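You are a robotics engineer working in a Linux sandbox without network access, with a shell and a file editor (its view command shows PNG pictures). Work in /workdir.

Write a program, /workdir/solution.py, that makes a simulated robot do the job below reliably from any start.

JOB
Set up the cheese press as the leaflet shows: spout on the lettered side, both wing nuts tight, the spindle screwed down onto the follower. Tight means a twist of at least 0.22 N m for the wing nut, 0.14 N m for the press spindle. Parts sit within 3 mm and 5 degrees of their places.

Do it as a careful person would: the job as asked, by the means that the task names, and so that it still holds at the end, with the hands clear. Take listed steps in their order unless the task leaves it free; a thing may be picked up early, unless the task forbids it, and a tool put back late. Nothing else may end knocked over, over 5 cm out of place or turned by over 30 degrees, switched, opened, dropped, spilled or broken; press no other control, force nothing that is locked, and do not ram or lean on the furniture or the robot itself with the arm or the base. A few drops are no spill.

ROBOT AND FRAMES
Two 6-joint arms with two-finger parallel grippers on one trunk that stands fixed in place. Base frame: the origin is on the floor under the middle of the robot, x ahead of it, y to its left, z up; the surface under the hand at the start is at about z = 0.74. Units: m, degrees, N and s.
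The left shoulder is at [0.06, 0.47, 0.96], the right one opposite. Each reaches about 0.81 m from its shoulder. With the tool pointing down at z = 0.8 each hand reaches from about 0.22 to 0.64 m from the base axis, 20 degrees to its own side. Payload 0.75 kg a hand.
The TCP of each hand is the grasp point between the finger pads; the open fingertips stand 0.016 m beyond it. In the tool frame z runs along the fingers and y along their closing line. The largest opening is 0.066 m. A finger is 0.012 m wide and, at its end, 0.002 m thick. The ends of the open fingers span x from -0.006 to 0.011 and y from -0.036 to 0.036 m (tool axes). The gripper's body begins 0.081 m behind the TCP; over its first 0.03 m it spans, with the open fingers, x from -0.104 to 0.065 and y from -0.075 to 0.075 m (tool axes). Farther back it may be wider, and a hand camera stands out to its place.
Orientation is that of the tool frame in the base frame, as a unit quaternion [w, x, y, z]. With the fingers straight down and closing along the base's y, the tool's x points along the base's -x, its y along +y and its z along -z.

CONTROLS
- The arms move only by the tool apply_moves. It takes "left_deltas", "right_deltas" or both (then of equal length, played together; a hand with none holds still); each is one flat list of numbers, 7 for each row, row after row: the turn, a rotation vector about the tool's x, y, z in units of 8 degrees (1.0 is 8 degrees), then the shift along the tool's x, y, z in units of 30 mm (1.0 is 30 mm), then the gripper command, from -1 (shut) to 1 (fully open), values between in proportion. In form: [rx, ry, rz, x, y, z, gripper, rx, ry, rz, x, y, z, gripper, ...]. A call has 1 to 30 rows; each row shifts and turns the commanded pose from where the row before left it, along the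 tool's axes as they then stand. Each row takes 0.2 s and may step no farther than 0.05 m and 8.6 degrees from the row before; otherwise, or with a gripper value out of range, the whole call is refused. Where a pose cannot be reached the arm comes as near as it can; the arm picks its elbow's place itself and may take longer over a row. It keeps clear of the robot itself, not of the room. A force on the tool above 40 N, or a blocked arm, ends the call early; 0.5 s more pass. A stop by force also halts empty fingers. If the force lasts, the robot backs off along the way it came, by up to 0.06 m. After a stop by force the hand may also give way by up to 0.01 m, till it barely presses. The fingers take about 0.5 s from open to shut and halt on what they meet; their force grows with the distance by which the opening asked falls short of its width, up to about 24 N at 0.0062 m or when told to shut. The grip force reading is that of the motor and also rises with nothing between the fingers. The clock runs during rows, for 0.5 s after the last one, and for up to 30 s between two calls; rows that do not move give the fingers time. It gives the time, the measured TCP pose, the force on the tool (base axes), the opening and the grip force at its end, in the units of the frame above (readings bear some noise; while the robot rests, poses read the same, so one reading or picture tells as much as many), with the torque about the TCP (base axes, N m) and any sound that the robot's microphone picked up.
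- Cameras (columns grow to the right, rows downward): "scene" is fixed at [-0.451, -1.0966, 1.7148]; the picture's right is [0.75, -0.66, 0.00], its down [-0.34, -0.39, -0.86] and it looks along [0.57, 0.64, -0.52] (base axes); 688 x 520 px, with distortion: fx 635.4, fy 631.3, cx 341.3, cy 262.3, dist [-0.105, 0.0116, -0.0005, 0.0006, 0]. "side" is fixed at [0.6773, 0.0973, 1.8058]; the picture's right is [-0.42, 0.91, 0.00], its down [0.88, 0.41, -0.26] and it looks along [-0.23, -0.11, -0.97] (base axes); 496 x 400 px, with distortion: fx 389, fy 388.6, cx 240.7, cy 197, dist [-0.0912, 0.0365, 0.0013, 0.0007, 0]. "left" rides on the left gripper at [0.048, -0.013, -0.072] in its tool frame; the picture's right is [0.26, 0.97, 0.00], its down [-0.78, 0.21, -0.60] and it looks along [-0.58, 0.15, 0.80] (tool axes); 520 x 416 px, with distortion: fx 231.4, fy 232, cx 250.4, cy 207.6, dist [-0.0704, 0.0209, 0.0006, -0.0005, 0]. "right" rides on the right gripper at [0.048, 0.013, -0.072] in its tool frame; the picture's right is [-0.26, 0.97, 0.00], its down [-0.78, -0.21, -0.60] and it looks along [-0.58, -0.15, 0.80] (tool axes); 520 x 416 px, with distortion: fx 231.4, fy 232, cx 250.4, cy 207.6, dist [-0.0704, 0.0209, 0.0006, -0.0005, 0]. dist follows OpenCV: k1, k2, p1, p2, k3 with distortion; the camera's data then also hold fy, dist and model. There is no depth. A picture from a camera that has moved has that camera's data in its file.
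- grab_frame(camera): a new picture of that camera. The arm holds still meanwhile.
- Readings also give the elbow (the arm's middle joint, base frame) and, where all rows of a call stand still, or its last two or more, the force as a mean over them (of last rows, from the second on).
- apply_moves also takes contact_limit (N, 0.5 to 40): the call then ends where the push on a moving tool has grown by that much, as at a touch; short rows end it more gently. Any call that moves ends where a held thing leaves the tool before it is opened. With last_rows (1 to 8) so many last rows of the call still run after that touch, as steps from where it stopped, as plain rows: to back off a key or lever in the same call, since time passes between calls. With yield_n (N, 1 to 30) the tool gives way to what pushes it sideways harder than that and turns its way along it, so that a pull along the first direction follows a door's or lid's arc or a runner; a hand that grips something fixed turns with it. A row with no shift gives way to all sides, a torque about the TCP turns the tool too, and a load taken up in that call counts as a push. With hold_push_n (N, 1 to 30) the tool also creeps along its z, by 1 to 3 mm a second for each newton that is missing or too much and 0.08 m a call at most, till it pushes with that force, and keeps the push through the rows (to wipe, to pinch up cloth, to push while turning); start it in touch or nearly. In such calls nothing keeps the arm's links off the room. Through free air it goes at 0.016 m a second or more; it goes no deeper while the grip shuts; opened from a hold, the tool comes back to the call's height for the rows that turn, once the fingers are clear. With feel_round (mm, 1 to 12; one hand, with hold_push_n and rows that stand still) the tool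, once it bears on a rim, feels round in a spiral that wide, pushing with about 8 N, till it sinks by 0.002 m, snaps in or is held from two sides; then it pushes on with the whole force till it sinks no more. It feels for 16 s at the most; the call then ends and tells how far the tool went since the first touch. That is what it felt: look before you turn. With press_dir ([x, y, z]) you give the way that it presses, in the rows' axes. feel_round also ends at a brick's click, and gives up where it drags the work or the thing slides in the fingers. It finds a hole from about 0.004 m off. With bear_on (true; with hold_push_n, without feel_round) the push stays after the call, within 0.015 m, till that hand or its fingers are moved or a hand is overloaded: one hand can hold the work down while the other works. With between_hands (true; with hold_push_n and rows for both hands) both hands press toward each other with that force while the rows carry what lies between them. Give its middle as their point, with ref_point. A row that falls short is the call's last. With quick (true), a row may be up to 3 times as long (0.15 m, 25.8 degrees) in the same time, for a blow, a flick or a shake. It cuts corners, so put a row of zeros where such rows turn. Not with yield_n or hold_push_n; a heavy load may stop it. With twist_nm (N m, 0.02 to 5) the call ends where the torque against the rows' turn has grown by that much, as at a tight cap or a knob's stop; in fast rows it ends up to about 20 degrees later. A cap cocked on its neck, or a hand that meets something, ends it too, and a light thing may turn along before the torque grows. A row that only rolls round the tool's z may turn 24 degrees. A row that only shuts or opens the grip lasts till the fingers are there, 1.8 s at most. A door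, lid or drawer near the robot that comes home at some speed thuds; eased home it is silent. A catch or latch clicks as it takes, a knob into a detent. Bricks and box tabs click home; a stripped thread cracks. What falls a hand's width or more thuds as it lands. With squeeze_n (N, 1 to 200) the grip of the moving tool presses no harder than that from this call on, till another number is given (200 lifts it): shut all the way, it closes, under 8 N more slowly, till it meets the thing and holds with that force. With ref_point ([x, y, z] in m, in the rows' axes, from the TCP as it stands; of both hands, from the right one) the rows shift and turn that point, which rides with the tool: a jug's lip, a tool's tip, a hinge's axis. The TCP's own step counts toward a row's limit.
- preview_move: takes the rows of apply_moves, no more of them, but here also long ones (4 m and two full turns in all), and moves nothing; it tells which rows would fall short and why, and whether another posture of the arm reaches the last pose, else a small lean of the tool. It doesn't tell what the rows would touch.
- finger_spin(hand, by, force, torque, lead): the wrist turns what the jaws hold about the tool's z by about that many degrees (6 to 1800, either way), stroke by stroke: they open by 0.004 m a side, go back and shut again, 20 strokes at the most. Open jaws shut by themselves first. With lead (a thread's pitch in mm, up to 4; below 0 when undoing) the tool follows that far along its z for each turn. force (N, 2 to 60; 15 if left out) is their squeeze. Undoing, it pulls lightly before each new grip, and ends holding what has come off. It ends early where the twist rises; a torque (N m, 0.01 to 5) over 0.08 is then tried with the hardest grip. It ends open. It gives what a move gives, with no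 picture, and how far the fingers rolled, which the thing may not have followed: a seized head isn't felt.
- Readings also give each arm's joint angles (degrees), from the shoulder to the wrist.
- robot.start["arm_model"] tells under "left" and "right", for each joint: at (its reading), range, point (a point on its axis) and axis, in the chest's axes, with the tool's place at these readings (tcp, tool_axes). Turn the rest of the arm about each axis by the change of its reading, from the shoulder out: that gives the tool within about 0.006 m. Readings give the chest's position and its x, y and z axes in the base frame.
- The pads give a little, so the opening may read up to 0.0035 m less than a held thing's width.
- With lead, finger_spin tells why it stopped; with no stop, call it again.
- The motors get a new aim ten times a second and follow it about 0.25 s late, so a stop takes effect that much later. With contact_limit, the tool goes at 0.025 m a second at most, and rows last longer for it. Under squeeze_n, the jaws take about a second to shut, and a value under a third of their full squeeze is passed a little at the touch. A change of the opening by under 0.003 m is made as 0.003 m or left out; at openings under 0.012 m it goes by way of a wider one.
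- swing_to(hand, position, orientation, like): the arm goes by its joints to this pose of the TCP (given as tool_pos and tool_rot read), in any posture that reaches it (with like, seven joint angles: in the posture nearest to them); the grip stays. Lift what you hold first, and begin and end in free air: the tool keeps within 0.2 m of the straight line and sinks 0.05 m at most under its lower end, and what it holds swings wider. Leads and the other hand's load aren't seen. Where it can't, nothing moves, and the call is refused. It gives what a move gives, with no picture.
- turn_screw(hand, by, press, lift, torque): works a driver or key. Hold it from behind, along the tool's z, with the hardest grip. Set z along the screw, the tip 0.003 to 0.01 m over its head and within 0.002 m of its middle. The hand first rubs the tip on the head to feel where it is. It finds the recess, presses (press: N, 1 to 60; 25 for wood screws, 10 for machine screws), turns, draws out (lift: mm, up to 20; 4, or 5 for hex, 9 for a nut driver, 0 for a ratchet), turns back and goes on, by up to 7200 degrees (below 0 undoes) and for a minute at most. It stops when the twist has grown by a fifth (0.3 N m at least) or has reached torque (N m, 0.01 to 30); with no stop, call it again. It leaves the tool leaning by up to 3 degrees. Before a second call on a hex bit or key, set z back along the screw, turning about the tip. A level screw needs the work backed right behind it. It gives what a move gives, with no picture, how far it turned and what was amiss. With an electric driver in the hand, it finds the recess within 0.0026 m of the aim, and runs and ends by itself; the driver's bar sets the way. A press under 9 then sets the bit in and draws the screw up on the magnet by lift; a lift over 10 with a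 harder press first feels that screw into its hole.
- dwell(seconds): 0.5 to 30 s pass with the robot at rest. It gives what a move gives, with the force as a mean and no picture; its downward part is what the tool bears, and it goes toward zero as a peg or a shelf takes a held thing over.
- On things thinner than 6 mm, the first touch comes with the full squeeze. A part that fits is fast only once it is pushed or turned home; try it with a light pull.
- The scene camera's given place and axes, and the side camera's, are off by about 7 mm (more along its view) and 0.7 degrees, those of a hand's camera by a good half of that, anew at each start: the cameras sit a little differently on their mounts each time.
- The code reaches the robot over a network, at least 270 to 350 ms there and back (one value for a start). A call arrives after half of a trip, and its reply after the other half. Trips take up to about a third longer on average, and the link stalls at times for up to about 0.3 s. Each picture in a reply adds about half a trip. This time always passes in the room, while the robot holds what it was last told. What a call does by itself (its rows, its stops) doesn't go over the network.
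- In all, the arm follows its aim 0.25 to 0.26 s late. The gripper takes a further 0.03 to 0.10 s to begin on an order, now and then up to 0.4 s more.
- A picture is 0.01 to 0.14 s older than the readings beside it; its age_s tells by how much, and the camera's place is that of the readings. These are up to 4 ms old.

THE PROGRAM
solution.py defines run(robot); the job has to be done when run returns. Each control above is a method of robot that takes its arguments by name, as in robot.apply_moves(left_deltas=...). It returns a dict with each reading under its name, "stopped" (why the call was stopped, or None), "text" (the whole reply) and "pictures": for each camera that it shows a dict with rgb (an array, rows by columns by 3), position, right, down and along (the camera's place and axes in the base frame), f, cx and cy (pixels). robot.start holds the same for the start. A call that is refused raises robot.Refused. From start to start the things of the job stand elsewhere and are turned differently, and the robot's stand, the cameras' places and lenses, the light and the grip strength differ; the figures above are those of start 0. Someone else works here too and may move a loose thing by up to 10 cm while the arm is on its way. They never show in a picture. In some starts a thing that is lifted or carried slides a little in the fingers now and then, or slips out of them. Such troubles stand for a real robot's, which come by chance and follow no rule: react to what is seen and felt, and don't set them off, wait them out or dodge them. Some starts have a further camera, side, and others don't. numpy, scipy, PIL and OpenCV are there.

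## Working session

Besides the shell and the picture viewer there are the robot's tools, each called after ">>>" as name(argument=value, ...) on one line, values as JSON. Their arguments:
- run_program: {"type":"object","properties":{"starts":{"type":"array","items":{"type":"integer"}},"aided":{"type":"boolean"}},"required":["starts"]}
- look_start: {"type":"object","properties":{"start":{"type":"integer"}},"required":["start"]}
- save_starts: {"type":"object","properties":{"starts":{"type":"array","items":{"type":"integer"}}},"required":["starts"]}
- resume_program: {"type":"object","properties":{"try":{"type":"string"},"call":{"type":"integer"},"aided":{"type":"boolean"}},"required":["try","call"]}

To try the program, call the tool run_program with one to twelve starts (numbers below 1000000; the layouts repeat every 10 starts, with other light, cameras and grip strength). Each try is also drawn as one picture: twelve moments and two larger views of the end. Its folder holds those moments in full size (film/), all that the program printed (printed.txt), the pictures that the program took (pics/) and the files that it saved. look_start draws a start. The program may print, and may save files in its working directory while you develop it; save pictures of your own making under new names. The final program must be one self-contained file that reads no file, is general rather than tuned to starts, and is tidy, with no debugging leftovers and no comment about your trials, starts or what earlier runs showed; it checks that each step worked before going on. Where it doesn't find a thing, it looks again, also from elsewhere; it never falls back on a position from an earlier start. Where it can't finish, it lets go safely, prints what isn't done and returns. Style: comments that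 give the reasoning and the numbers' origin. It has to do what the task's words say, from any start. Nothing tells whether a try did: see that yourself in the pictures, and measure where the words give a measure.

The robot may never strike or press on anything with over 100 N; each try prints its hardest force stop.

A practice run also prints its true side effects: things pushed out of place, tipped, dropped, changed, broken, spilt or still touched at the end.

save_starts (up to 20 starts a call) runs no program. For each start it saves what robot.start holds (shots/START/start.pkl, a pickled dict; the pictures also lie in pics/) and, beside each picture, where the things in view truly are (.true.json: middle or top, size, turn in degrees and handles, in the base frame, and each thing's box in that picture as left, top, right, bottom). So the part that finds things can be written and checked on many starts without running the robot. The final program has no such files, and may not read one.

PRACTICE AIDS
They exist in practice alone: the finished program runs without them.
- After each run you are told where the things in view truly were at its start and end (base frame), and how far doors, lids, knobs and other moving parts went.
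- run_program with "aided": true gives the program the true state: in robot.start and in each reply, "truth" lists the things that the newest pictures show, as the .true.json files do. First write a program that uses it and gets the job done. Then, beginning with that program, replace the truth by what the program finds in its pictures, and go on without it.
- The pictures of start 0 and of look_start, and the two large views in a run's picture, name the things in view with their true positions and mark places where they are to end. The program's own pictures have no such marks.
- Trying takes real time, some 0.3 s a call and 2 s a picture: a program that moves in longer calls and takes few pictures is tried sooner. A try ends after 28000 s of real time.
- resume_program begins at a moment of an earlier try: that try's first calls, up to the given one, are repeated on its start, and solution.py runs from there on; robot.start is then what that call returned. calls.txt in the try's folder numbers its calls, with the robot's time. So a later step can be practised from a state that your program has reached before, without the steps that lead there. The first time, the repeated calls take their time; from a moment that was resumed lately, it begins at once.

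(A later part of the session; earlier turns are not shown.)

```bash
cd /workdir; wc -l src/*; cat src/a_geometry.py src/b_shapes.py
```

```text
   130 src/a_geometry.py
   266 src/b_shapes.py
   265 src/c_view.py
   244 src/d_hand.py
   171 src/e_find.py
   100 src/f_scene.py
   276 src/f_sight.py
    99 src/g_skills.py
   104 src/h_drag.py
    66 src/i_parts.py
   171 src/j_job.py
   256 src/k_press.py
    88 src/l_run.py
  2236 total
"""Sets up the cheese press with two soft arms and their hand cameras."""
import contextlib
import functools
import itertools
from collections import namedtuple

import cv2
import numpy as np
from scipy.spatial import ConvexHull, cKDTree
from scipy.spatial.transform import Rotation

# ---------------------------------------------------------------- geometry
# Poses are 4x4 matrices. A twist is a small shift (m) and turn (rad) in one 6-vector.

X, Y, Z = np.eye(3)
TABLE = 0.74
inv = np.linalg.inv
norm = np.linalg.norm


class Trouble(Exception):
    """A step did not work; the text says what was seen."""


def shift(*offset):
    pose = np.eye(4)
    pose[:3, 3] = np.ravel(offset)
    return pose


def turn(axis, degrees):
    pose = np.eye(4)
    pose[:3, :3] = cv2.Rodrigues(np.radians(degrees) * np.asarray(axis, float))[0]
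    return pose


def raised(pose, height):
    return shift(0, 0, height) @ pose


def place(pose, points):
    return points @ pose[:3, :3].T + pose[:3, 3]


def nudged(pose, twist):
    """The pose shifted, and turned about its own origin, in the axes that it is given in."""
    result = turn(twist[3:], np.degrees(1)) @ pose
    result[:3, 3] = pose[:3, 3] + twist[:3]
    return result


def twist_between(start, end):
    return np.r_[end[:3, 3] - start[:3, 3], Rotation.from_matrix(end[:3, :3] @ start[:3, :3].T).as_rotvec()]


def cross_matrix(v):
    return np.array([[0, -v[2], v[1]], [v[2], 0, -v[0]], [-v[1], v[0], 0]])


def spread(mm, degrees):
    """Standard deviations of a twist; each argument is one number or one for each axis."""
    return np.r_[np.ones(3) * mm / 1000, np.ones(3) * np.radians(degrees)]


def heading(vector):
    return np.degrees(np.arctan2(vector[1], vector[0]))


def angle_between(a, b):
    return np.degrees(np.arctan2(norm(np.cross(a, b)), a @ b))


def wrapped(degrees, period=360):
    return (degrees + period / 2) % period - period / 2


def pointing(azimuth, lean, roll=0):
    """A tool that points down, leans by so much towards the azimuth and is then rolled about its fingers."""
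    return turn(Z, azimuth) @ turn(Y, 180 - lean) @ turn(Z, roll)


# -------------------------------------------------------------- kinematics
# Link lengths and joint ranges are those of robot.start["arm_model"]. The six angles are waist, shoulder,
# elbow, forearm roll, wrist pitch and wrist roll. The left arm reads its three roll joints with the other sign.

SHOULDER = {'left': np.array([0.06, 0.47, 0.96]), 'right': np.array([0.06, -0.47, 0.96])}
JOINT_SIGN = {'left': np.array([-1, 1, 1, -1, 1, -1]), 'right': np.ones(6)}
JOINT_AXES = (Z, Y, Y, Z, Y, Z)
LINKS = np.array([[0, 0, 0], [0.06, 0, 0.3], [0, 0, 0.3], [0, 0, 0], [0, 0, 0], [0, 0, 0.1997]])
# Some degrees inside the ranges. Elbow and wrist pitch also stay off their stretched, singular positions.
JOINT_LOW = np.array([-120, -90, 30, -165, 12, -168])
JOINT_HIGH = np.array([120, 66, 165, 165, 120, 168])


def chain(side, angles):
    """The joints' axes, a point on each, and the tool's pose."""
    pose, axes, points = shift(SHOULDER[side]), [], []
    for axis, angle, link in zip(JOINT_AXES, angles, LINKS):
        axes.append(pose[:3, :3] @ axis)
        points.append(pose[:3, 3])
        pose = pose @ turn(axis, angle) @ shift(link)
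    return np.array(axes), np.array(points), pose


def joint_angles(side, tool):
    """The angles with the elbow up and the wrist bent down, or None beyond the arm's reach."""
    upper, fore = norm(LINKS[1]), norm(LINKS[2])
    wrist = place(tool, -LINKS[5]) - SHOULDER[side]
    cosine = (wrist @ wrist - upper ** 2 - fore ** 2) / (2 * upper * fore)
    if abs(cosine) > 1:
        return None
    bend, crook = np.arccos(cosine), np.arctan2(LINKS[1, 0], LINKS[1, 2])
    lean = np.arctan2(norm(wrist[:2]), wrist[2]) - np.arctan2(fore * np.sin(bend), upper + fore * cosine)
    rest = (turn(Z, heading(wrist)) @ turn(Y, np.degrees(lean + bend))).T @ tool
    return np.r_[heading(wrist), np.degrees([lean - crook, bend + crook]), heading(rest[:2, 2]),
                 angle_between(rest[:3, 2], Z), heading([-rest[2, 0], rest[2, 1]])]


def gravity_torques(side, angles):
    """Rough N m on each joint from upper arm, forearm and gripper; they only scale the sag."""
    axes, points, tool = chain(side, angles)
    masses = ((0.8, 0.3 * points[1] + 0.7 * points[2], 1), (0.75, 0.4 * points[2] + 0.6 * points[3], 2),
              (0.9, place(tool, np.array([-0.01, 0, -0.115])), 5))
    torques = np.zeros(6)
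    for mass, centre, last in masses:
        lever = centre - points[:last + 1]
        torques[:last + 1] += 9.81 * mass * (lever[:, 0] * axes[:last + 1, 1] - lever[:, 1] * axes[:last + 1, 0])
    return torques


# ------------------------------------------------------------------ shapes

class Shape:
    """A rigid thing made of convex blocks and upright rings, with points along the edges that pictures show."""
    # A fit is trusted if this part of the points lies on edges of the picture; in a wrong place it is 0.1 to 0.4.
    trust = 0.58

    def __init__(self, step):
        self.step = step
        self.edge_points = self.edge_ways = self.skin = np.zeros((0, 3))
        self.blocks, self.rings, self.rounding = [], [], None

    def _edges(self, points, ways, seen):
        self.skin = np.vstack([self.skin, points])
        if seen:
            self.edge_points = np.vstack([self.edge_points, points])
            self.edge_ways = np.vstack([self.edge_ways, ways])

    def line(self, start, end, seen=True):
        way = np.subtract(end, start)
        count = max(2, round(norm(way) / self.step))
        self._edges(start + np.outer((np.arange(count) + 0.5) / count, way), np.tile(way / norm(way), (count, 1)), seen)
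        return self

    def circle(self, z, radius, x=0, y=0, seen=True):
        angles = np.linspace(0, 2 * np.pi, max(12, int(2 * np.pi * radius / self.step)), endpoint=False)
        out = np.c_[np.cos(angles), np.sin(angles), 0 * angles]
        self._edges([x, y, z] + radius * out, np.cross(Z, out), seen)
        return self

    def block(self, *layers, seen=True):
        """The convex body through these polygons, which have equally many corners."""
        layers = np.array(layers, float)
        for start, end in itertools.chain(zip(layers.reshape(-1, 3), np.roll(layers, 1, 1).reshape(-1, 3)),
                                          zip(layers[:-1].reshape(-1, 3), layers[1:].reshape(-1, 3))):
            self.line(start, end, seen)
        self.skin = np.vstack([self.skin, *layers])
        self.blocks.append(np.unique(ConvexHull(layers.reshape(-1, 3)).equations.round(7), axis=0))
        return self

    def box(self, xs, ys, zs, seen=True):
        corners = (xs[0], ys[0]), (xs[1], ys[0]), (xs[1], ys[1]), (xs[0], ys[1])
        return self.block(*[[(x, y, z) for x, y in corners] for z in zs], seen=seen)

    def ring(self, zs, radius, bore=0, x=0, y=0, rims=(True, True), seen=True):
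        for z, rim in zip(zs, rims):
            for r in filter(None, (radius, bore)):
                self.circle(z, r, x, y, seen and rim)
        for out in (X, Y, -X, -Y):
            self.line([x, y, zs[0]] + radius * out, [x, y, zs[1]] + radius * out, seen=False)
        self.rings.append((x, y, *zs, radius, bore, seen))
        return self

    def without(self, test):
        keep = ~test(*self.edge_points.T)
        self.edge_points, self.edge_ways = self.edge_points[keep], self.edge_ways[keep]
        return self

    def outline(self, eye):
        """Edge points and their directions, with the rings' outlines as they are seen from the eye."""
        points, ways = [self.edge_points], [self.edge_ways]
        for x, y, low, high, radius, _, seen in self.rings:
            if seen:
                count = max(2, round((high - low) / self.step))
                towards = np.arctan2(eye[1] - y, eye[0] - x)
                half = np.arccos(min(1, radius / (np.hypot(eye[0] - x, eye[1] - y) + 1e-9)))
                for angle in (towards - half, towards + half):
                    foot = [x + radius * np.cos(angle), y + radius * np.sin(angle), low]
                    points.append(foot + np.outer((np.arange(count) + 0.5) / count, (high - low) * Z))
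                    ways.append(np.tile(Z, (count, 1)))
        return np.vstack(points), np.vstack(ways)

    def rounded(self, points, ways, eye):
        """Moves the points on the first block's edges to where these show if they are rounded off."""
        if not self.rounding:
            return points
        planes = self.blocks[0]
        out = (abs(points @ planes[:, :3].T + planes[:, 3]) < 1e-6) @ planes[:, :3]
        grazing = np.cross(ways, eye - points)
        grazing *= np.sign((grazing * out).sum(1, keepdims=True)) / norm(grazing, axis=1, keepdims=True)
        shows = np.where((grazing * out).sum(1, keepdims=True) > 1, grazing, out / np.sqrt(2))
        return points + self.rounding * (shows - out) * (norm(out, axis=1, keepdims=True) > 1.2)

    def hides(self, points, eye, grow=-0.0002):
        """Which points have the shape, grown by so much, between themselves and the eye."""
        way = eye - points + 1e-9
        hidden = np.zeros(len(points), bool)
        for planes in self.blocks:
            rate = way @ planes[:, :3].T
            cut = (grow - planes[:, 3] - points @ planes[:, :3].T) / rate
            hidden |= np.where(rate > 0, cut, 1).min(1, initial=1) > np.where(rate < 0, cut, 0).max(1, initial=0)
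        flat = (way[:, :2] ** 2).sum(1)
        for x, y, low, high, radius, bore, _ in self.rings:
            ends = (np.array([[low - grow], [high + grow]]) - points[:, 2]) / way[:, 2]
            out = points[:, :2] - [x, y]
            nearest = -(out * way[:, :2]).sum(1) / flat
            miss = (out ** 2).sum(1) / flat - nearest ** 2
            outer, inner = (np.sqrt(np.maximum(r ** 2 / flat - miss, 0)) for r in (radius + grow, max(bore - grow, 0)))
            enter = np.maximum(np.maximum(ends.min(0), 0), nearest - outer)
            leave = np.minimum(np.minimum(ends.max(0), 1), nearest + outer)
            hidden |= (leave > enter) & ((not bore) | (enter < nearest - inner) | (leave > nearest + inner))
        return hidden

    def distance(self, points):
        """How far the nearest of the points is outside (below 0: inside); a little too low at corners."""
        least = [(points @ planes[:, :3].T + planes[:, 3]).max(1).min() for planes in self.blocks]
        for x, y, low, high, radius, bore, _ in self.rings:
            out = np.hypot(points[:, 0] - x, points[:, 1] - y)
            across = np.maximum(out - radius, bore - out) if bore else out - radius
            least.append(np.maximum(across, np.maximum(low - points[:, 2], points[:, 2] - high)).min())
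        return min(least)

    def done(self):
        self.middle = (self.skin.min(0) + self.skin.max(0)) / 2
        self.radius = norm(self.skin - self.middle, axis=1).max()
        return self


def clearance(shape, pose, other, other_pose, enough=0.03):
    apart = norm(place(pose, shape.middle) - place(other_pose, other.middle)) - shape.radius - other.radius
    if apart > enough:
        return apart
    relative = inv(other_pose) @ pose
    return min(other.distance(place(relative, shape.skin)), shape.distance(place(inv(relative), other.skin)))


# The parts' sizes, measured in close pictures. Each has its origin in the middle of its underside, z up.
ROD_X, ROD_TOP, ROD_RADIUS = 0.095, 0.2055, 0.004
BASE_HALF, BASE_TOP = (0.12, 0.08), 0.035
TUBE_LENGTH, BAR_HEIGHT, WASHER_HEIGHT, SPINDLE_LENGTH = 0.124, 0.02, 0.004, 0.074
BOARD_TOP, SPOUT_LENGTH = 0.01, 0.1046
BOARD_HALF, STANDS, STAND_TOP = (0.11, 0.09), ((-0.08, -0.057), (-0.01, -0.057)), 0.02
PLATES = {'base': (BASE_HALF, BASE_TOP), 'board': (BOARD_HALF, BOARD_TOP)}
SIGNS = (-1, 1)


def both(half):
    return -half, half


def base_shape():
    """It stands on hidden feet. The lettering, and so the spout, is on the side of -y. Rods and pegs taper."""
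    shape = Shape(0.006).box(both(BASE_HALF[0]), both(BASE_HALF[1]), (0.005, BASE_TOP))
    shape.rounding = 0.0025
    for sign in SIGNS:
        shape.ring((BASE_TOP, 0.2015), ROD_RADIUS, x=sign * ROD_X, rims=(True, False))
        shape.ring((0.2015, ROD_TOP), 0.003, x=sign * ROD_X, seen=False)
        for other in SIGNS:
            shape.ring((BASE_TOP, 0.043), 0.0038, x=sign * 0.0475, y=other * 0.0475, rims=(True, False))
            shape.ring((0.043, 0.047), 0.002, x=sign * 0.0475, y=other * 0.0475, seen=False)
    return shape


def tip_shape():
    """A rod's threaded end, with the origin at its top."""
    shape = Shape(0.002).ring((-0.025, -0.003), 0.0039, rims=(False, False))
    return shape.ring((-0.003, 0), 0.0029, seen=False).circle(0, 0.0029)


def tray_shape():
    """A round dish with four nubs that centre the mold; its wall is open towards the spout, along -y."""
    shape = Shape(0.004).ring((0.002, 0.0198), 0.062, 0.0588, rims=(False, True)).circle(0.0018, 0.062)
    for sign in SIGNS:
        shape.box((sign * 0.0112, sign * 0.0137), (-SPOUT_LENGTH, -0.06), (0.0018, 0.02))
        for other in SIGNS:
            shape.ring((0.003, 0.0095), 0.0028, x=sign * 0.037, y=other * 0.037, rims=(False, False))
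    shape.without(lambda x, y, z: (abs(x) < 0.016) & (y < 0) & (y > -0.0621))
    return shape.ring((0, 0.003), 0.061, seen=False).box(both(0.0137), (-SPOUT_LENGTH, -0.06), (0.0018, 0.003), seen=False)


def mold_shape():
    """It is filled with curd up to 58 mm."""
    shape = Shape(0.005).ring((0.058, 0.085), 0.048, 0.0448, rims=(False, True)).circle(0.0016, 0.048)
    return shape.ring((0, 0.0584), 0.048, rims=(False, False)).circle(0.0584, 0.0445)


def follower_shape():
    shape = Shape(0.004).ring((0, 0.008), 0.0435).ring((0.008, 0.0425), 0.0178, rims=(True, False))
    return shape.ring((0.0425, 0.045), 0.0155, seen=False).circle(0.045, 0.0155)


def crossbar_shape():
    shape = Shape(0.005).box(both(0.115), both(0.017), (0, BAR_HEIGHT))
    for x, radius in ((-ROD_X, 0.0045), (ROD_X, 0.0045), (0, 0.0068), (0, 0.011)):
        shape.circle(BAR_HEIGHT, radius, x)
    return shape


def nut_shape():
    """The wings lie along x."""
    shape = Shape(0.0025).ring((0, 0.014), 0.0085, 0.00415)
    wing = (0.0084, 0.0031), (0.0206, 0.0094), (0.0225, 0.021), (0.0144, 0.0222), (0.0084, 0.0146)
    for sign in SIGNS:
        shape.block(*[[(sign * x, y, z) for x, z in wing] for y in both(0.0015)])
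    return shape


def spindle_shape():
    """A plain pilot, the thread, and an eight-sided knob with flats that face x and y. Its black edges hardly show."""
    shape = Shape(0.003).ring((0, 0.003), 0.003, rims=(True, False)).ring((0.003, 0.026), 0.0042, rims=(False, False))
    shape.ring((0.026, 0.0535), 0.0052, rims=(False, False))
    shape.trust = 0.48
    corners = np.array([place(turn(Z, 22.5 + 45 * k), X) for k in range(8)]) / np.cos(np.radians(22.5))
    knob = (0.0535, 0.0145), (0.0571, 0.0205), (0.071, 0.0205), (SPINDLE_LENGTH, 0.0173)
    return shape.block(*[corners * half + z * Z for z, half in knob])


def board_shape():
    """The parts board with the spindle's holder, the two stands that the washers lie on and the tubes' pegs."""
    shape = Shape(0.007).box(both(BOARD_HALF[0]), both(BOARD_HALF[1]), (0, BOARD_TOP))
    shape.box((0.052, 0.088), (0.032, 0.068), (BOARD_TOP, 0.045)).circle(0.045, 0.007, 0.07, 0.05)
    for x, y in STANDS:
        shape.box((x - 0.005, x + 0.005), (y - 0.013, y + 0.013), (BOARD_TOP, STAND_TOP), seen=False)
        shape.ring((BOARD_TOP, 0.038), 0.0035, x=x, y=0.055, seen=False)
    return shape


def leaflet_shape():
    """An A3 sheet that leans back on its stand; the origin is the middle of its foot."""
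    shape = Shape(0.012).block(*[[(x, 0, 0), (x, 0.134, 0.265), (x, 0.193, 0)] for x in both(0.21)])
    return shape.without(lambda x, y, z: y > 0.51 * z + 0.002)


SHAPES = {kind: shape.done() for kind, shape in {
    'base': base_shape(), 'tip': tip_shape(), 'tray': tray_shape(), 'mold': mold_shape(), 'follower': follower_shape(),
    'tube': Shape(0.004).ring((0, TUBE_LENGTH), 0.01, 0.0043), 'crossbar': crossbar_shape(),
    'washer': Shape(0.002).ring((0, WASHER_HEIGHT), 0.013, 0.00436), 'nut': nut_shape(),
    'spindle': spindle_shape(), 'board': board_shape(), 'leaflet': leaflet_shape()}.items()}

FLANGE = Shape(0.002).circle(BAR_HEIGHT, 0.011).done()

# A finger in the tool frame as (z, x from, x to, thickness), from the hand pictures and the robot's description.
TIP, PAD_X = 0.0162, 0.003  # where the fingers end, and their middle there
FINGER = (TIP, -0.0013, 0.0087, 0.002), (-0.02, -0.0145, 0.0155, 0.0172), (-0.07, -0.032, 0.027, 0.04)
# The finger's edges that the hand camera sees against the room; y counts outwards from the pad.
FINGER_EDGES = (((0.0087, -0.0001, 0.0165), (-0.0013, -0.0004, 0.0158)),
                ((-0.0013, -0.0004, 0.0158), (-0.0233, 0.0057, -0.045)),
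                ((0.0087, -0.0001, 0.0165), (0.0155, 0.0172, -0.02)))


@functools.lru_cache(100)
def fingers_shape(gap):
    shape = Shape(0.006)
    for sign in SIGNS:
        shape.block(*[[(x, sign * (gap / 2 + y), z) for x, y in ((back, 0), (front, 0), (front, thick), (back, thick))]
                      for z, back, front, thick in FINGER], seen=False)
    return shape.done()


def finger_edges(gap):
    shape = Shape(0.003)
    for sign, ends in itertools.product(SIGNS, FINGER_EDGES):
        shape.line(*[np.array([x, sign * (gap / 2 + y), z]) for x, y, z in ends])
    return shape.done()


# The gripper behind the fingers: rail, motor, the bracket on one side and the camera on the other.
GRIPPER = (Shape(0.012).box(both(0.035), both(0.075), (-0.14, -0.07)).box(both(0.04), both(0.04), (-0.23, -0.14))
           .box((-0.11, -0.03), both(0.035), (-0.16, -0.1)).box((0.03, 0.07), both(0.035), (-0.11, -0.058)).done())

# What belongs to the robot's place: its platform, the arms' feet, and the wall behind the table.
PLATFORM_EDGE = 0.185
ROOM = (Shape(1).box((-0.4, PLATFORM_EDGE), both(0.6), (0.5, 0.81)).box((0.92, 1.2), both(1), (0.5, 2))
        .ring((0.8, 1.02), 0.09, 0, *SHOULDER['left'][:2]).ring((0.8, 1.02), 0.09, 0, *SHOULDER['right'][:2]).done())
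```

```bash
cd /workdir; cat src/c_view.py
```

```text
# ---------------------------------------------------------------- pictures

# The best twist; what the picture alone says of it, in information form; how many edge points, and what part fit.
Fit = namedtuple('Fit', 'twist information pull points quality')
NO_FIT = Fit(np.zeros(6), np.zeros((6, 6)), np.zeros(6), 0, 0)
EDGE_WAYS = 8
BORDER = 64


class View:
    """One picture of a hand camera. Its pose is kept up to date by the filter."""

    def __init__(self, picture, camera):
        self.camera = camera
        self.image = cv2.GaussianBlur(picture['rgb'].astype(np.float32), (0, 0), 0.6)
        self.size = np.array(self.image.shape[1::-1])
        self.focal = np.array([picture['f'], picture.get('fy', picture['f'])])
        self.centre = np.array([picture['cx'], picture['cy']])
        self.distortion = np.array(picture.get('dist', np.zeros(5)), float)
        self.covered = np.zeros(self.image.shape[:2], bool)
        self.maps, self.fits = {}, {}

    @property
    def eye(self):
        return self.camera.pose[:3, 3]

    def project(self, points):
        """Pixels of the points; those behind or far beside the camera come out beside the picture."""
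        local = place(inv(self.camera.pose), points)
        x, y = np.moveaxis(np.clip(local[..., :2] / np.maximum(local[..., 2:], 1e-6), -2, 2), -1, 0)
        k1, k2, p1, p2, k3 = self.distortion
        r2 = x * x + y * y
        radial = 1 + r2 * (k1 + r2 * (k2 + r2 * k3))
        return self.centre + self.focal * np.stack([x * radial + 2 * p1 * x * y + p2 * (r2 + 2 * x * x),
                                                    y * radial + 2 * p2 * x * y + p1 * (r2 + 2 * y * y)], -1)

    def rays(self, pixels):
        plane = cv2.undistortPoints(((pixels - self.centre) / self.focal).reshape(-1, 1, 2), np.eye(3), self.distortion)
        return np.c_[plane[:, 0], np.ones(len(plane))] @ self.camera.pose[:3, :3].T

    def at_height(self, pixels, z):
        rays = self.rays(np.asarray(pixels, float))
        return self.eye + rays * (z - self.eye[2]) / np.minimum(rays[:, 2:], -1e-3)

    def cover(self, shape, pose):
        """Marks the pixels that show this shape (the fingers), so that its edges are not taken for a part's."""
        columns, rows = (np.arange(2, n, 4.0) for n in self.size)
        far = self.eye + self.rays(np.stack(np.meshgrid(columns, rows), -1))
        hidden = shape.hides(place(inv(pose), far), place(inv(pose), self.eye), 0.0005)
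        self.covered = cv2.resize(hidden.reshape(len(rows), -1).astype(np.float32), self.size) > 0.2

    def free(self, pixels):
        index = np.clip(pixels.round().astype(int), 0, self.size - 1)
        return ((pixels > 3) & (pixels < self.size - 4)).all(-1) & ~self.covered[index[..., 1], index[..., 0]]

    def sample(self, pixels, layer=None):
        flat = pixels.reshape(len(pixels), -1, 2).astype(np.float32)
        values = cv2.remap(self.image if layer is None else layer, flat, None, cv2.INTER_LINEAR,
                           borderMode=cv2.BORDER_REPLICATE)
        return values.reshape(pixels.shape[:-1] + values.shape[2:])

    def outline(self, shape, pose, blockers=()):
        """The shape's visible edge points in the room, their pixels and the edges' normals in the picture."""
        eye = place(inv(pose), self.eye)
        local, ways = shape.outline(eye)
        points = place(pose, shape.rounded(local, ways, eye))
        pixels = self.project(points)
        seen = np.flatnonzero(self.free(pixels))
        seen = seen[~shape.hides(local[seen], eye)]
        for other, other_pose in blockers:
            seen = seen[~other.hides(place(inv(other_pose), points[seen]), place(inv(other_pose), self.eye), 0.0005)]
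        along = self.project(points[seen] + 1e-4 * ways[seen] @ pose[:3, :3].T) - pixels[seen]
        along /= norm(along, axis=1, keepdims=True) + 1e-12
        return points[seen], pixels[seen], along[:, ::-1] * [1, -1]

    def flow(self, points, about):
        """How the points' pixels move with a twist about that point: (points, 2, 6)."""
        steps = np.stack([self.project(points + 1e-6 * axis) - self.project(points) for axis in (X, Y, Z)], -1) * 1e6
        return np.concatenate([steps, np.cross((points - about)[:, None], steps)], -1)

    def nearest_edges(self, pixels, normals, reach):
        """For each pixel the offset along its normal to the most likely edge, and that edge's contrast."""
        offsets = np.arange(-reach - 1, reach + 1.01, 0.5)
        track = pixels[:, None] + normals[:, None] * offsets[:, None]
        colours = sum(self.sample(track + k * normals[:, None, ::-1] * [1, -1]) for k in (-1, 0, 1)) / 3
        slope = norm(colours[:, 2:] - colours[:, :-2], axis=2)
        before, here, after = slope[:, :-2], slope[:, 1:-1], slope[:, 2:]
        found = offsets[2:-2] + np.clip(0.25 * (before - after) / np.minimum(before - 2 * here + after, -1e-6), -1, 1)
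        # Contrast counts against the brightness; the 25 keeps the grain of dark places from passing as edges.
        contrast = (here >= before) * (here > after) * here / (colours[:, 2:-2].mean(2) + 25)
        best = np.arange(len(pixels)), (np.minimum(contrast, 0.25) * np.exp(-(found / reach) ** 2)).argmax(1)
        return found[best], contrast[best]

    def edge_maps(self, level=0):
        """For each of some directions, how near every pixel is to such an edge (0 to 255), with a border.

        With each level the edges are spread twice as wide."""
        if level not in self.maps:
            if level:
                size = 2 ** level + 1
                maps = [cv2.blur(cv2.dilate(edge, np.ones((size - 2, size - 2))), (size, size)) for edge in self.edge_maps(level - 1)]
            else:
                gx, gy = (cv2.Sobel(self.image, -1, *order) / 8 for order in ((1, 0), (0, 1)))
                slopes = [norm(gx * float(np.cos(a)) + gy * float(np.sin(a)), axis=2) for a in np.arange(EDGE_WAYS) * np.pi / EDGE_WAYS]
                edges = [10 * (slopes[k] - slopes[k - EDGE_WAYS // 2]) / (self.image.mean(2) + 25) for k in range(EDGE_WAYS)]
                maps = [self.bordered(cv2.GaussianBlur(np.clip(edge, 0, 1), (0, 0), 1.0), 0.15) for edge in edges]
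            self.maps[level] = np.array(maps)
        return self.maps[level]

    def bordered(self, layer, unknown):
        return (255 * np.pad(np.where(self.covered, unknown, layer), BORDER, constant_values=unknown)).astype(np.uint8)

    def index(self, pixels):
        return np.clip(pixels.round().astype(int) + BORDER, 0, self.size + 2 * BORDER - 1)

    def colours(self):
        """Every pixel's colour against the green table's; where little of that shows, as this camera last saw it."""
        if 'colours' not in self.maps:
            red, green, blue = np.moveaxis(np.log(self.image + 8), -1, 0)
            colours = np.dstack([red - green, blue - green, green])
            pixels = self.project(np.mgrid[0.22:0.8:0.01, -0.6:0.6:0.01, TABLE:1].reshape(3, -1).T)
            table = colours[tuple(pixels[self.free(pixels)].round().astype(int).T[::-1])]
            table = table[(table[:, 0] < -0.07) & (table[:, 1] < 0)]
            if len(table) > 150 or not hasattr(self.camera, 'table'):
                self.camera.table = np.median(table, 0)
            self.maps['colours'] = colours - self.camera.table
        return self.maps['colours']

    def edge_scores(self, pixels, normals, level=0):
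        index = self.index(pixels)
        way = np.round(np.arctan2(normals[..., 1], normals[..., 0]) / np.pi * EDGE_WAYS).astype(int) % EDGE_WAYS
        return self.edge_maps(level)[way, index[..., 1], index[..., 0]].mean(-1) / 255

    def fit(self, shape, pose, covariance, blockers=()):
        """The twist of the shape that lays its edges on the picture's, given how uncertain the pose is."""
        root = np.linalg.cholesky(covariance + 1e-12 * np.eye(6))
        points, pixels, normals = self.outline(shape, pose, blockers)
        if len(points) < 12:
            return NO_FIT
        some = slice(0, None, len(points) // 150 + 1)
        pixels, normals, flow = pixels[some], normals[some], self.flow(points[some], pose[:3, 3]) @ root
        doubt = np.percentile(norm(np.einsum('ni,nij->nj', normals, flow), axis=1), 70)
        fits, draw = [], np.random.default_rng(0)
        while len(fits) < (4 if doubt > 1 else 1) and all(fit.quality < 0.9 for _, fit in fits):
            # Where the edges may be pixels away, draw likely twists and home in on those that score best.
            best, width = np.zeros((1, 6)), 1.3 * (doubt > 1)
            while width * doubt > 0.4:
                tries = np.vstack([best, best[draw.integers(len(best), size=900)] + width * draw.normal(size=(900, 6))])
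                level = int(np.clip(np.log2(width * doubt) - len(fits) % 2 - 0.5, 0, 3))
                scores = self.edge_scores(pixels + np.moveaxis(flow @ tries.T, -1, 0), normals, level)
                best, width = tries[np.argsort(0.004 * (tries ** 2).sum(1) - scores)[:12]], 0.6 * width
            units, fit = self.refine(shape, pose, root, best[0], blockers)
            fits.append((fit.quality - 0.004 * units @ units, fit))
        return max(fits, key=lambda scored: scored[0])[1]

    def refine(self, shape, pose, root, units, blockers):
        """Gauss-Newton with ever shorter searches, in units of the prior's spread.

        Neighbouring points share their errors, so all together count as no more than 20 measurements of 0.5 px."""
        for reach in (4, 3, 3, 2, 2):
            points, pixels, normals = self.outline(shape, nudged(pose, root @ units), blockers)
            if len(points) < 12:
                return units, NO_FIT
            rows = np.einsum('ni,nij->nj', normals, self.flow(points, pose[:3, 3] + (root @ units)[:3]))
            offsets, contrast = self.nearest_edges(pixels, normals, reach)
            weights = np.clip(contrast / 0.1, 0, 1) * (contrast > 0.03) / (1 + (offsets / (0.3 * reach)) ** 2) ** 2
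            weights *= min(1, 20 / (weights.sum() + 1e-9)) / 0.5 ** 2
            information = rows.T @ (rows * weights[:, None])
            pull = information @ root @ units + rows.T @ (weights * offsets)
            units = np.linalg.solve(np.eye(6) + root.T @ information @ root, root.T @ pull)
        return units, Fit(root @ units, information, pull, len(points), np.mean((abs(offsets) < 1) & (contrast > 0.03)))


# ------------------------------------------------------------------ filter

class Thing:
    """Something with a pose in its parent's frame. Its errors are a twist in the parent's axes."""
    unknowns, lost = 6, False

    def __init__(self, name, shape=None, parent=None, local=np.eye(4)):
        self.name, self.shape, self.parent, self.local = name, shape, parent, local

    @property
    def pose(self):
        return self.parent.pose @ self.local if self.parent else self.local

    def effect(self, about):
        """The twist about that point of the room which each of the unknowns causes."""
        axes = self.parent.pose[:3, :3] if self.parent else np.eye(3)
        return np.block([[axes, cross_matrix(self.pose[:3, 3] - about) @ axes], [np.zeros((3, 3)), axes]])

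    def correct(self, step):
        self.local = nudged(self.local, step)


class Linkage(Thing):
    """An arm's true tool pose. Each joint is off its reading by an offset, a sag and a play that gravity takes up."""
    unknowns = 18
    # In degrees, and degrees for each N m: the sizes that the robot's description and calibration pictures give.
    SPREAD = np.array([1, 1, 1, 2.5, 2.5, 2.5, 0, 0.06, 0.1, 0.6, 0.6, 0.6, 0, 0, 0, 0.12, 0.12, 0.12])

    def __init__(self, side):
        super().__init__(side + ' arm')
        self.side, self.errors = side, np.zeros(18)

    def basis(self, angles):
        torques = gravity_torques(self.side, angles)
        return np.hstack([np.eye(6), np.diag(torques), np.diag(np.tanh(torques / 0.05))])

    def set(self, angles):
        self.angles, self.terms = angles, self.basis(angles)
        self.correct(0)

    def effect(self, about):
        return np.radians(np.hstack([np.cross(self.axes, about - self.pivots), self.axes]).T) @ self.terms

    def correct(self, step):
        self.errors = self.errors + step
        self.axes, self.pivots, self.local = chain(self.side, self.angles + self.terms @ self.errors)


class Filter:
    """One Kalman filter for both arms' errors, the cameras' mounts and all parts' poses."""

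    def __init__(self):
        self.slots, self.covariance = {}, np.zeros((0, 0))

    def put(self, thing, deviations):
        """Takes the thing in, or forgets how it was measured; it is now known this well."""
        if thing not in self.slots:
            self.slots[thing] = slice(len(self.covariance), len(self.covariance) + thing.unknowns)
            self.covariance = np.pad(self.covariance, (0, thing.unknowns))
        self.fade(thing, 0, deviations)
        return thing

    def fade(self, thing, keep, deviations):
        slot = self.slots[thing]
        self.covariance[slot] *= keep
        self.covariance[:, slot] *= keep
        self.covariance[slot, slot] += np.diag(np.square(deviations))

    def effect(self, thing, about):
        matrix = np.zeros((6, len(self.covariance)))
        while thing:
            matrix[:, self.slots[thing]] = thing.effect(about)
            thing = thing.parent
        return matrix

    def relative(self, thing, other):
        """How the unknowns move the thing against the other, and the covariance of that twist."""
        about = thing.pose[:3, 3]
        matrix = self.effect(thing, about) - self.effect(other, about)
        return matrix, matrix @ self.covariance @ matrix.T

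    def learn(self, thing, other, fit):
        """Takes in a fit of the thing against the other."""
        matrix, covariance = self.relative(thing, other)
        shared = self.covariance @ matrix.T
        gain = shared @ inv(np.eye(6) + fit.information @ covariance)
        self.covariance -= gain @ fit.information @ shared.T
        self.covariance = (self.covariance + self.covariance.T) / 2
        for each, slot in self.slots.items():
            each.correct(gain[slot] @ fit.pull)
```

```bash
cd /workdir; cat src/d_hand.py
```

```text
# ------------------------------------------------------------------- hands

# What the joint errors do not explain: it changes over about 25 degrees of joint travel.
HAND_SLACK = spread([0.7, 0.7, 0.9], [0.25, 0.25, 0.15])
MOUNT_SLACK = spread(3, 0.4)
FULL_GAP = 0.066
# A command never runs farther ahead of a joint than this (degrees); the motors are at their limit by then.
MOST_TRAIL = 2.5
# Degrees that each joint gives for each N m, from the readings while the hand pushes on something fixed.
GIVE = np.array([0.75, 0.2, 0.24, 0.74, 1.5, 5.5])


def camera_pose(picture):
    pose = shift(picture['position'])
    pose[:3, :3] = Rotation.from_matrix(np.array([picture[axis] for axis in ('right', 'down', 'along')]).T).as_matrix()
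    return pose


class Hand(Thing):
    """One arm with its gripper and camera. Poses are true ones; angles are as the motors read them."""

    def __init__(self, robot, belief, side):
        super().__init__(side, GRIPPER, belief.put(Linkage(side), Linkage.SPREAD))
        self.robot, self.belief, self.side = robot, belief, side
        belief.put(self, HAND_SLACK)
        self.parent.set(self.read_angles(robot.start))
        self.take(robot.start)
        mount = inv(self.read_pose(robot.start)) @ camera_pose(robot.start['pictures'][side])
        self.camera = belief.put(Thing(side + ' camera', None, self, mount), MOUNT_SLACK)
        self.command, self.opening = self.angles - self.friction(self.angles)[0], self.gap
        self.held = self.grasp = None

    @property
    def angles(self):
        return self.parent.angles

    def read_pose(self, reply):
        pose = shift(reply[self.side + '_tool_pos'])
        pose[:3, :3] = Rotation.from_quat(np.roll(reply[self.side + '_tool_rot'], -1)).as_matrix()
        return pose

    def read_angles(self, reply):
        """From the tool's pose, which is read more finely than the joints are."""
        coarse = np.delete(reply[self.side + '_joint angles'], 2) * JOINT_SIGN[self.side]
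        fine = joint_angles(self.side, self.read_pose(reply))
        return fine if fine is not None and abs(fine - coarse).max() < 3 else coarse

    def take(self, reply):
        self.moved_to(self.read_angles(reply))
        self.gap = reply[self.side + '_finger_gap']
        self.force = np.array(reply[self.side + '_wrist_force'])
        self.torque = -self.read_pose(reply)[:3, 2] @ reply[self.side + '_ft_torque']

    def moved_to(self, angles):
        travel = abs(angles - self.angles).max()
        keep = np.exp(-travel / 25 - 0.04 * min(travel, 1))
        self.local = nudged(np.eye(4), keep * twist_between(np.eye(4), self.local))
        self.belief.fade(self, keep, np.sqrt(1 - keep ** 2) * HAND_SLACK)
        self.parent.set(angles)

    def picture(self):
        view = View(self.robot.grab_frame(camera=self.side)['pictures'][self.side], self.camera)
        view.hand, view.angles = self, self.angles
        if self.gap > 0.055 and not self.held:
            self.sight_fingers(view)
        view.cover(fingers_shape(round(self.gap, 3)), self.pose)
        return view

    def sight_fingers(self, view):
        """The open fingers tell where on the gripper the camera sits."""
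        covariance = self.belief.relative(self, self.camera)[1]
        if covariance[:3, :3].trace() > 0.0005 ** 2:
            fit = view.fit(finger_edges(self.gap), self.pose, covariance)
            if fit.quality > 0.6:
                self.belief.learn(self, self.camera, fit)

    def aim(self, pose):
        """The motor angles that bring the tool truly to the pose, or None."""
        angles = joint_angles(self.side, pose @ inv(self.local))
        if angles is None or (angles < JOINT_LOW).any() or (angles > JOINT_HIGH).any():
            return None
        return angles - self.parent.basis(angles) @ self.parent.errors

    def friction(self, angles):
        """A joint rests within a band round its command: the band's middle and half width, in degrees."""
        torques = gravity_torques(self.side, angles)
        return (np.array([0, 0.45, 0.45, 0, 0, 0]) + np.array([0, 0.07, 0, 2, 0.5, 0]) * torques,
                np.array([0.12, 0.35, 0.42, 0.27, 0.27, 0.22]) + np.array([0, 0.055, 0, 0, 0, 0]) * abs(torques))

    def send(self, commands, **options):
        """Commands these motor angles one after the other. Returns why the robot stopped early, or None."""
        rows, last = [], chain(self.side, self.command)[2]
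        for command in commands:
            pose = chain(self.side, command)[2]
            step = twist_between(np.eye(4), inv(last) @ pose).round(9)
            rows.append([*np.degrees(step[3:]) / 8, *step[:3] / 0.03, 2 * self.opening / FULL_GAP - 1])
            last = pose
        for first in range(0, len(rows), 30):
            deltas = np.clip(rows[first:first + 30], -9, [9] * 6 + [1]).ravel().tolist()
            try:
                reply = self.robot.apply_moves(**{self.side + '_deltas': deltas}, **options)
            except self.robot.Refused as refusal:
                raise Trouble(f'a move was refused: {refusal}') from refusal
            self.take(reply)
            stopped = reply['stopped']
            self.command = self.angles - self.friction(self.angles)[0] if stopped else commands[first:first + 30][-1]
            if self.held and self.gap < self.grasp.width / 2:
                self.held.lost = True
                raise Trouble(f'the {self.held.name} slipped out of the fingers')
            if stopped:
                return stopped
        return None

    def follow(self, path, touching=False, **options):
        """Moves through these motor angles, leading each joint by the friction that it has to overcome.

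        In free air the command ends in the middle of the friction band, where the joints do not creep."""
        middle, half = self.friction(self.angles)
        start = last = self.angles
        trail, commands = np.clip(start - self.command - middle, -MOST_TRAIL, MOST_TRAIL), []
        for angles in path:
            middle, half = self.friction(angles)
            way = np.sign(angles - last)
            due = np.clip(abs(angles - last) / 0.06 - 0.3, 0, 1) * (-way * trail < half)
            trail = trail + due * (-way * half - trail)
            commands.append(angles - middle - trail)
            last = angles
        commands += [commands[-1]] * 2 + [last - middle] * (not touching)
        stopped = self.send(subdivided([self.command] + commands, self.side), **options)
        if not stopped and not touching:
            # Only changes of the command matter, so loads and model errors are dropped from the reckoning here.
            trail = np.where(abs(self.angles - start) > 2, 0, self.angles - self.command - middle)
            self.command = self.angles - middle - np.clip(trail, -half, half)
        return stopped

    def line(self, goal, step=0.012):
        """Motor angles along the straight way to the pose."""
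        start = self.pose
        twist = twist_between(start, goal)
        count = int(max(norm(twist[:3]) / step, np.degrees(norm(twist[3:])) / 4)) + 1
        path = [self.aim(nudged(start, twist * k / count)) for k in range(1, count + 1)]
        if path[-1] is None:
            raise Trouble(f'the {self.side} hand does not reach {goal[:3, 3].round(3)}')
        return [angles for angles in path if angles is not None]

    def move(self, goal, step=0.012, **options):
        return self.follow(self.line(goal, step), **options)

    def settle(self, goal, within=0.001, point=np.zeros(3), tries=6):
        """Corrects until that point of the tool is so near its goal; the joints stick and slip by about 1 mm."""
        for _ in range(tries):
            error = twist_between(self.pose @ shift(point), goal @ shift(point))
            if norm(error[:3]) < within and np.degrees(norm(error[3:])) < max(0.8, 500 * within):
                return True
            if self.move(goal):
                break
        return False

    def sinking(self):
        """The degrees by which the joints turn while the tool sinks by 2 mm."""
        return self.line(raised(self.pose, -0.002))[-1] - self.line(self.pose)[-1]

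    def ways(self):
        """The ways (1 or -1) in which the joints are to arrive from above; those that hardly turn follow gravity."""
        return np.where(self.sinking() > -0.1, 1, -1)

    def dab(self, goal, ways, rise):
        """Rises to so far over the pose and comes down to it, with the joints arriving in these ways.

        Each joint is first drawn back by more than its friction band. Where the tool lands then repeats to about
        0.5 mm, so a miss can be allowed for."""
        path = np.array([self.line(raised(goal, height), 1)[-1] for height in np.linspace(rise, 0, round(rise / 0.002) + 1)])
        path = path[-1] + ways * np.minimum(ways * (path - path[-1]), 0)
        middle, half = self.friction(path[-1])
        top, down = path[0] - middle - ways * (1.45 * half + 0.2), path - middle + ways * half
        self.send(subdivided([self.command, top, top, *np.linspace(top, down[0], 4)[:-1], *down, down[-1]], self.side))

    def levers(self):
        """The torque on each joint for each N that pushes the tool up."""
        axes, pivots, tool = chain(self.side, self.angles)
        return np.cross(axes, tool[:3, 3] - pivots)[:, 2]

    def loaded(self, angles, force):
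        """The command with which the arm sinks to these angles against that force, without wandering sideways."""
        middle, half = self.friction(angles)
        return angles - middle + np.clip(self.sinking() / 0.06, -1, 1) * half - GIVE * self.levers() * force

    def press(self, goal, most, slack=0.0, pivot=None):
        """Goes on straight down to the pose, pushing with up to about so many N; returns the height that is left.

        Within the slack of the goal, a stall is taken for the end. Higher up, an edge may have caught in a bore;
        the tool is then rocked by 2 degrees about the pivot, if one is given."""
        stiffness = 1 / np.radians(GIVE @ self.levers() ** 2)
        lead = self.command - self.loaded(self.angles, 0)
        force, drift, rock, stalls = 0, np.zeros(3), np.eye(4), 0
        for _ in range(80):
            height = self.pose[2, 3] - goal[2, 3]
            # A step that is not followed adds 6 N at the most.
            step = min(min(most, 6) / stiffness, height + slack + 0.001)
            aim = rock @ raised(goal, height - step)
            command = self.loaded(self.line(shift(-drift) @ aim)[-1], force) + lead
            stopped = self.send(np.linspace(self.command, command, 4)[1:])
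            left = self.pose[2, 3] - goal[2, 3]
            stalled, needed = height - left < 0.2 * step, max(0, force + 0.7 * stiffness * (step - height + left))
            drift = np.clip(drift + 0.5 * (self.pose - aim)[:3, 3], -0.006, 0.006) * [1, 1, 0]
            say('  press', ((self.pose - goal)[:3, 3] * 1000).round(1), round(force, 1), self.force, self.gap, stalls)
            # The force reading holds up to 6 N of the joints' friction, and at 40 N the robot backs off.
            if needed < force or needed < most and self.force[2] < min(most + 6, 30):
                force = needed
            elif stalled and pivot is not None and stalls < 8:
                stalls += 1
                rock = shift(pivot) @ turn(place(turn(Z, 100 * stalls), X), 2) @ shift(-pivot)
            elif stalled:
                break
            if stopped or left < (slack if stalled else 0.0005 - slack):
                break
        return left

    def relax(self, keep=0.0):
        """Takes back what the command has run ahead of the arm, but for this part of the friction band."""
        middle, half = self.friction(self.angles)
        rest = self.angles - middle
        self.send(subdivided([self.command, np.clip(self.command, rest - keep * half, rest + keep * half)], self.side))

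    def grip(self, opening):
        self.opening = min(opening, FULL_GAP)
        self.send([self.command])

    def roll(self, end, step, **options):
        """Rolls the wrist to that angle in rows of up to so many degrees."""
        count = int(abs(end - self.command[5]) / step - 1e-6) + 1
        return self.send(np.linspace(self.command, [*self.command[:5], end], count + 1)[1:], **options)


def subdivided(path, side):
    """The path after its first point, with points put in so that no row exceeds 35 mm or 7.5 degrees."""
    result = []
    for start, end in zip(path, path[1:]):
        twist = twist_between(chain(side, start)[2], chain(side, end)[2])
        count = int(max(norm(twist[:3]) / 0.035, np.degrees(norm(twist[3:])) / 7.5, abs(end - start).max() / 12)) + 1
        result += list(np.linspace(start, end, count + 1)[1:])
    return result
```

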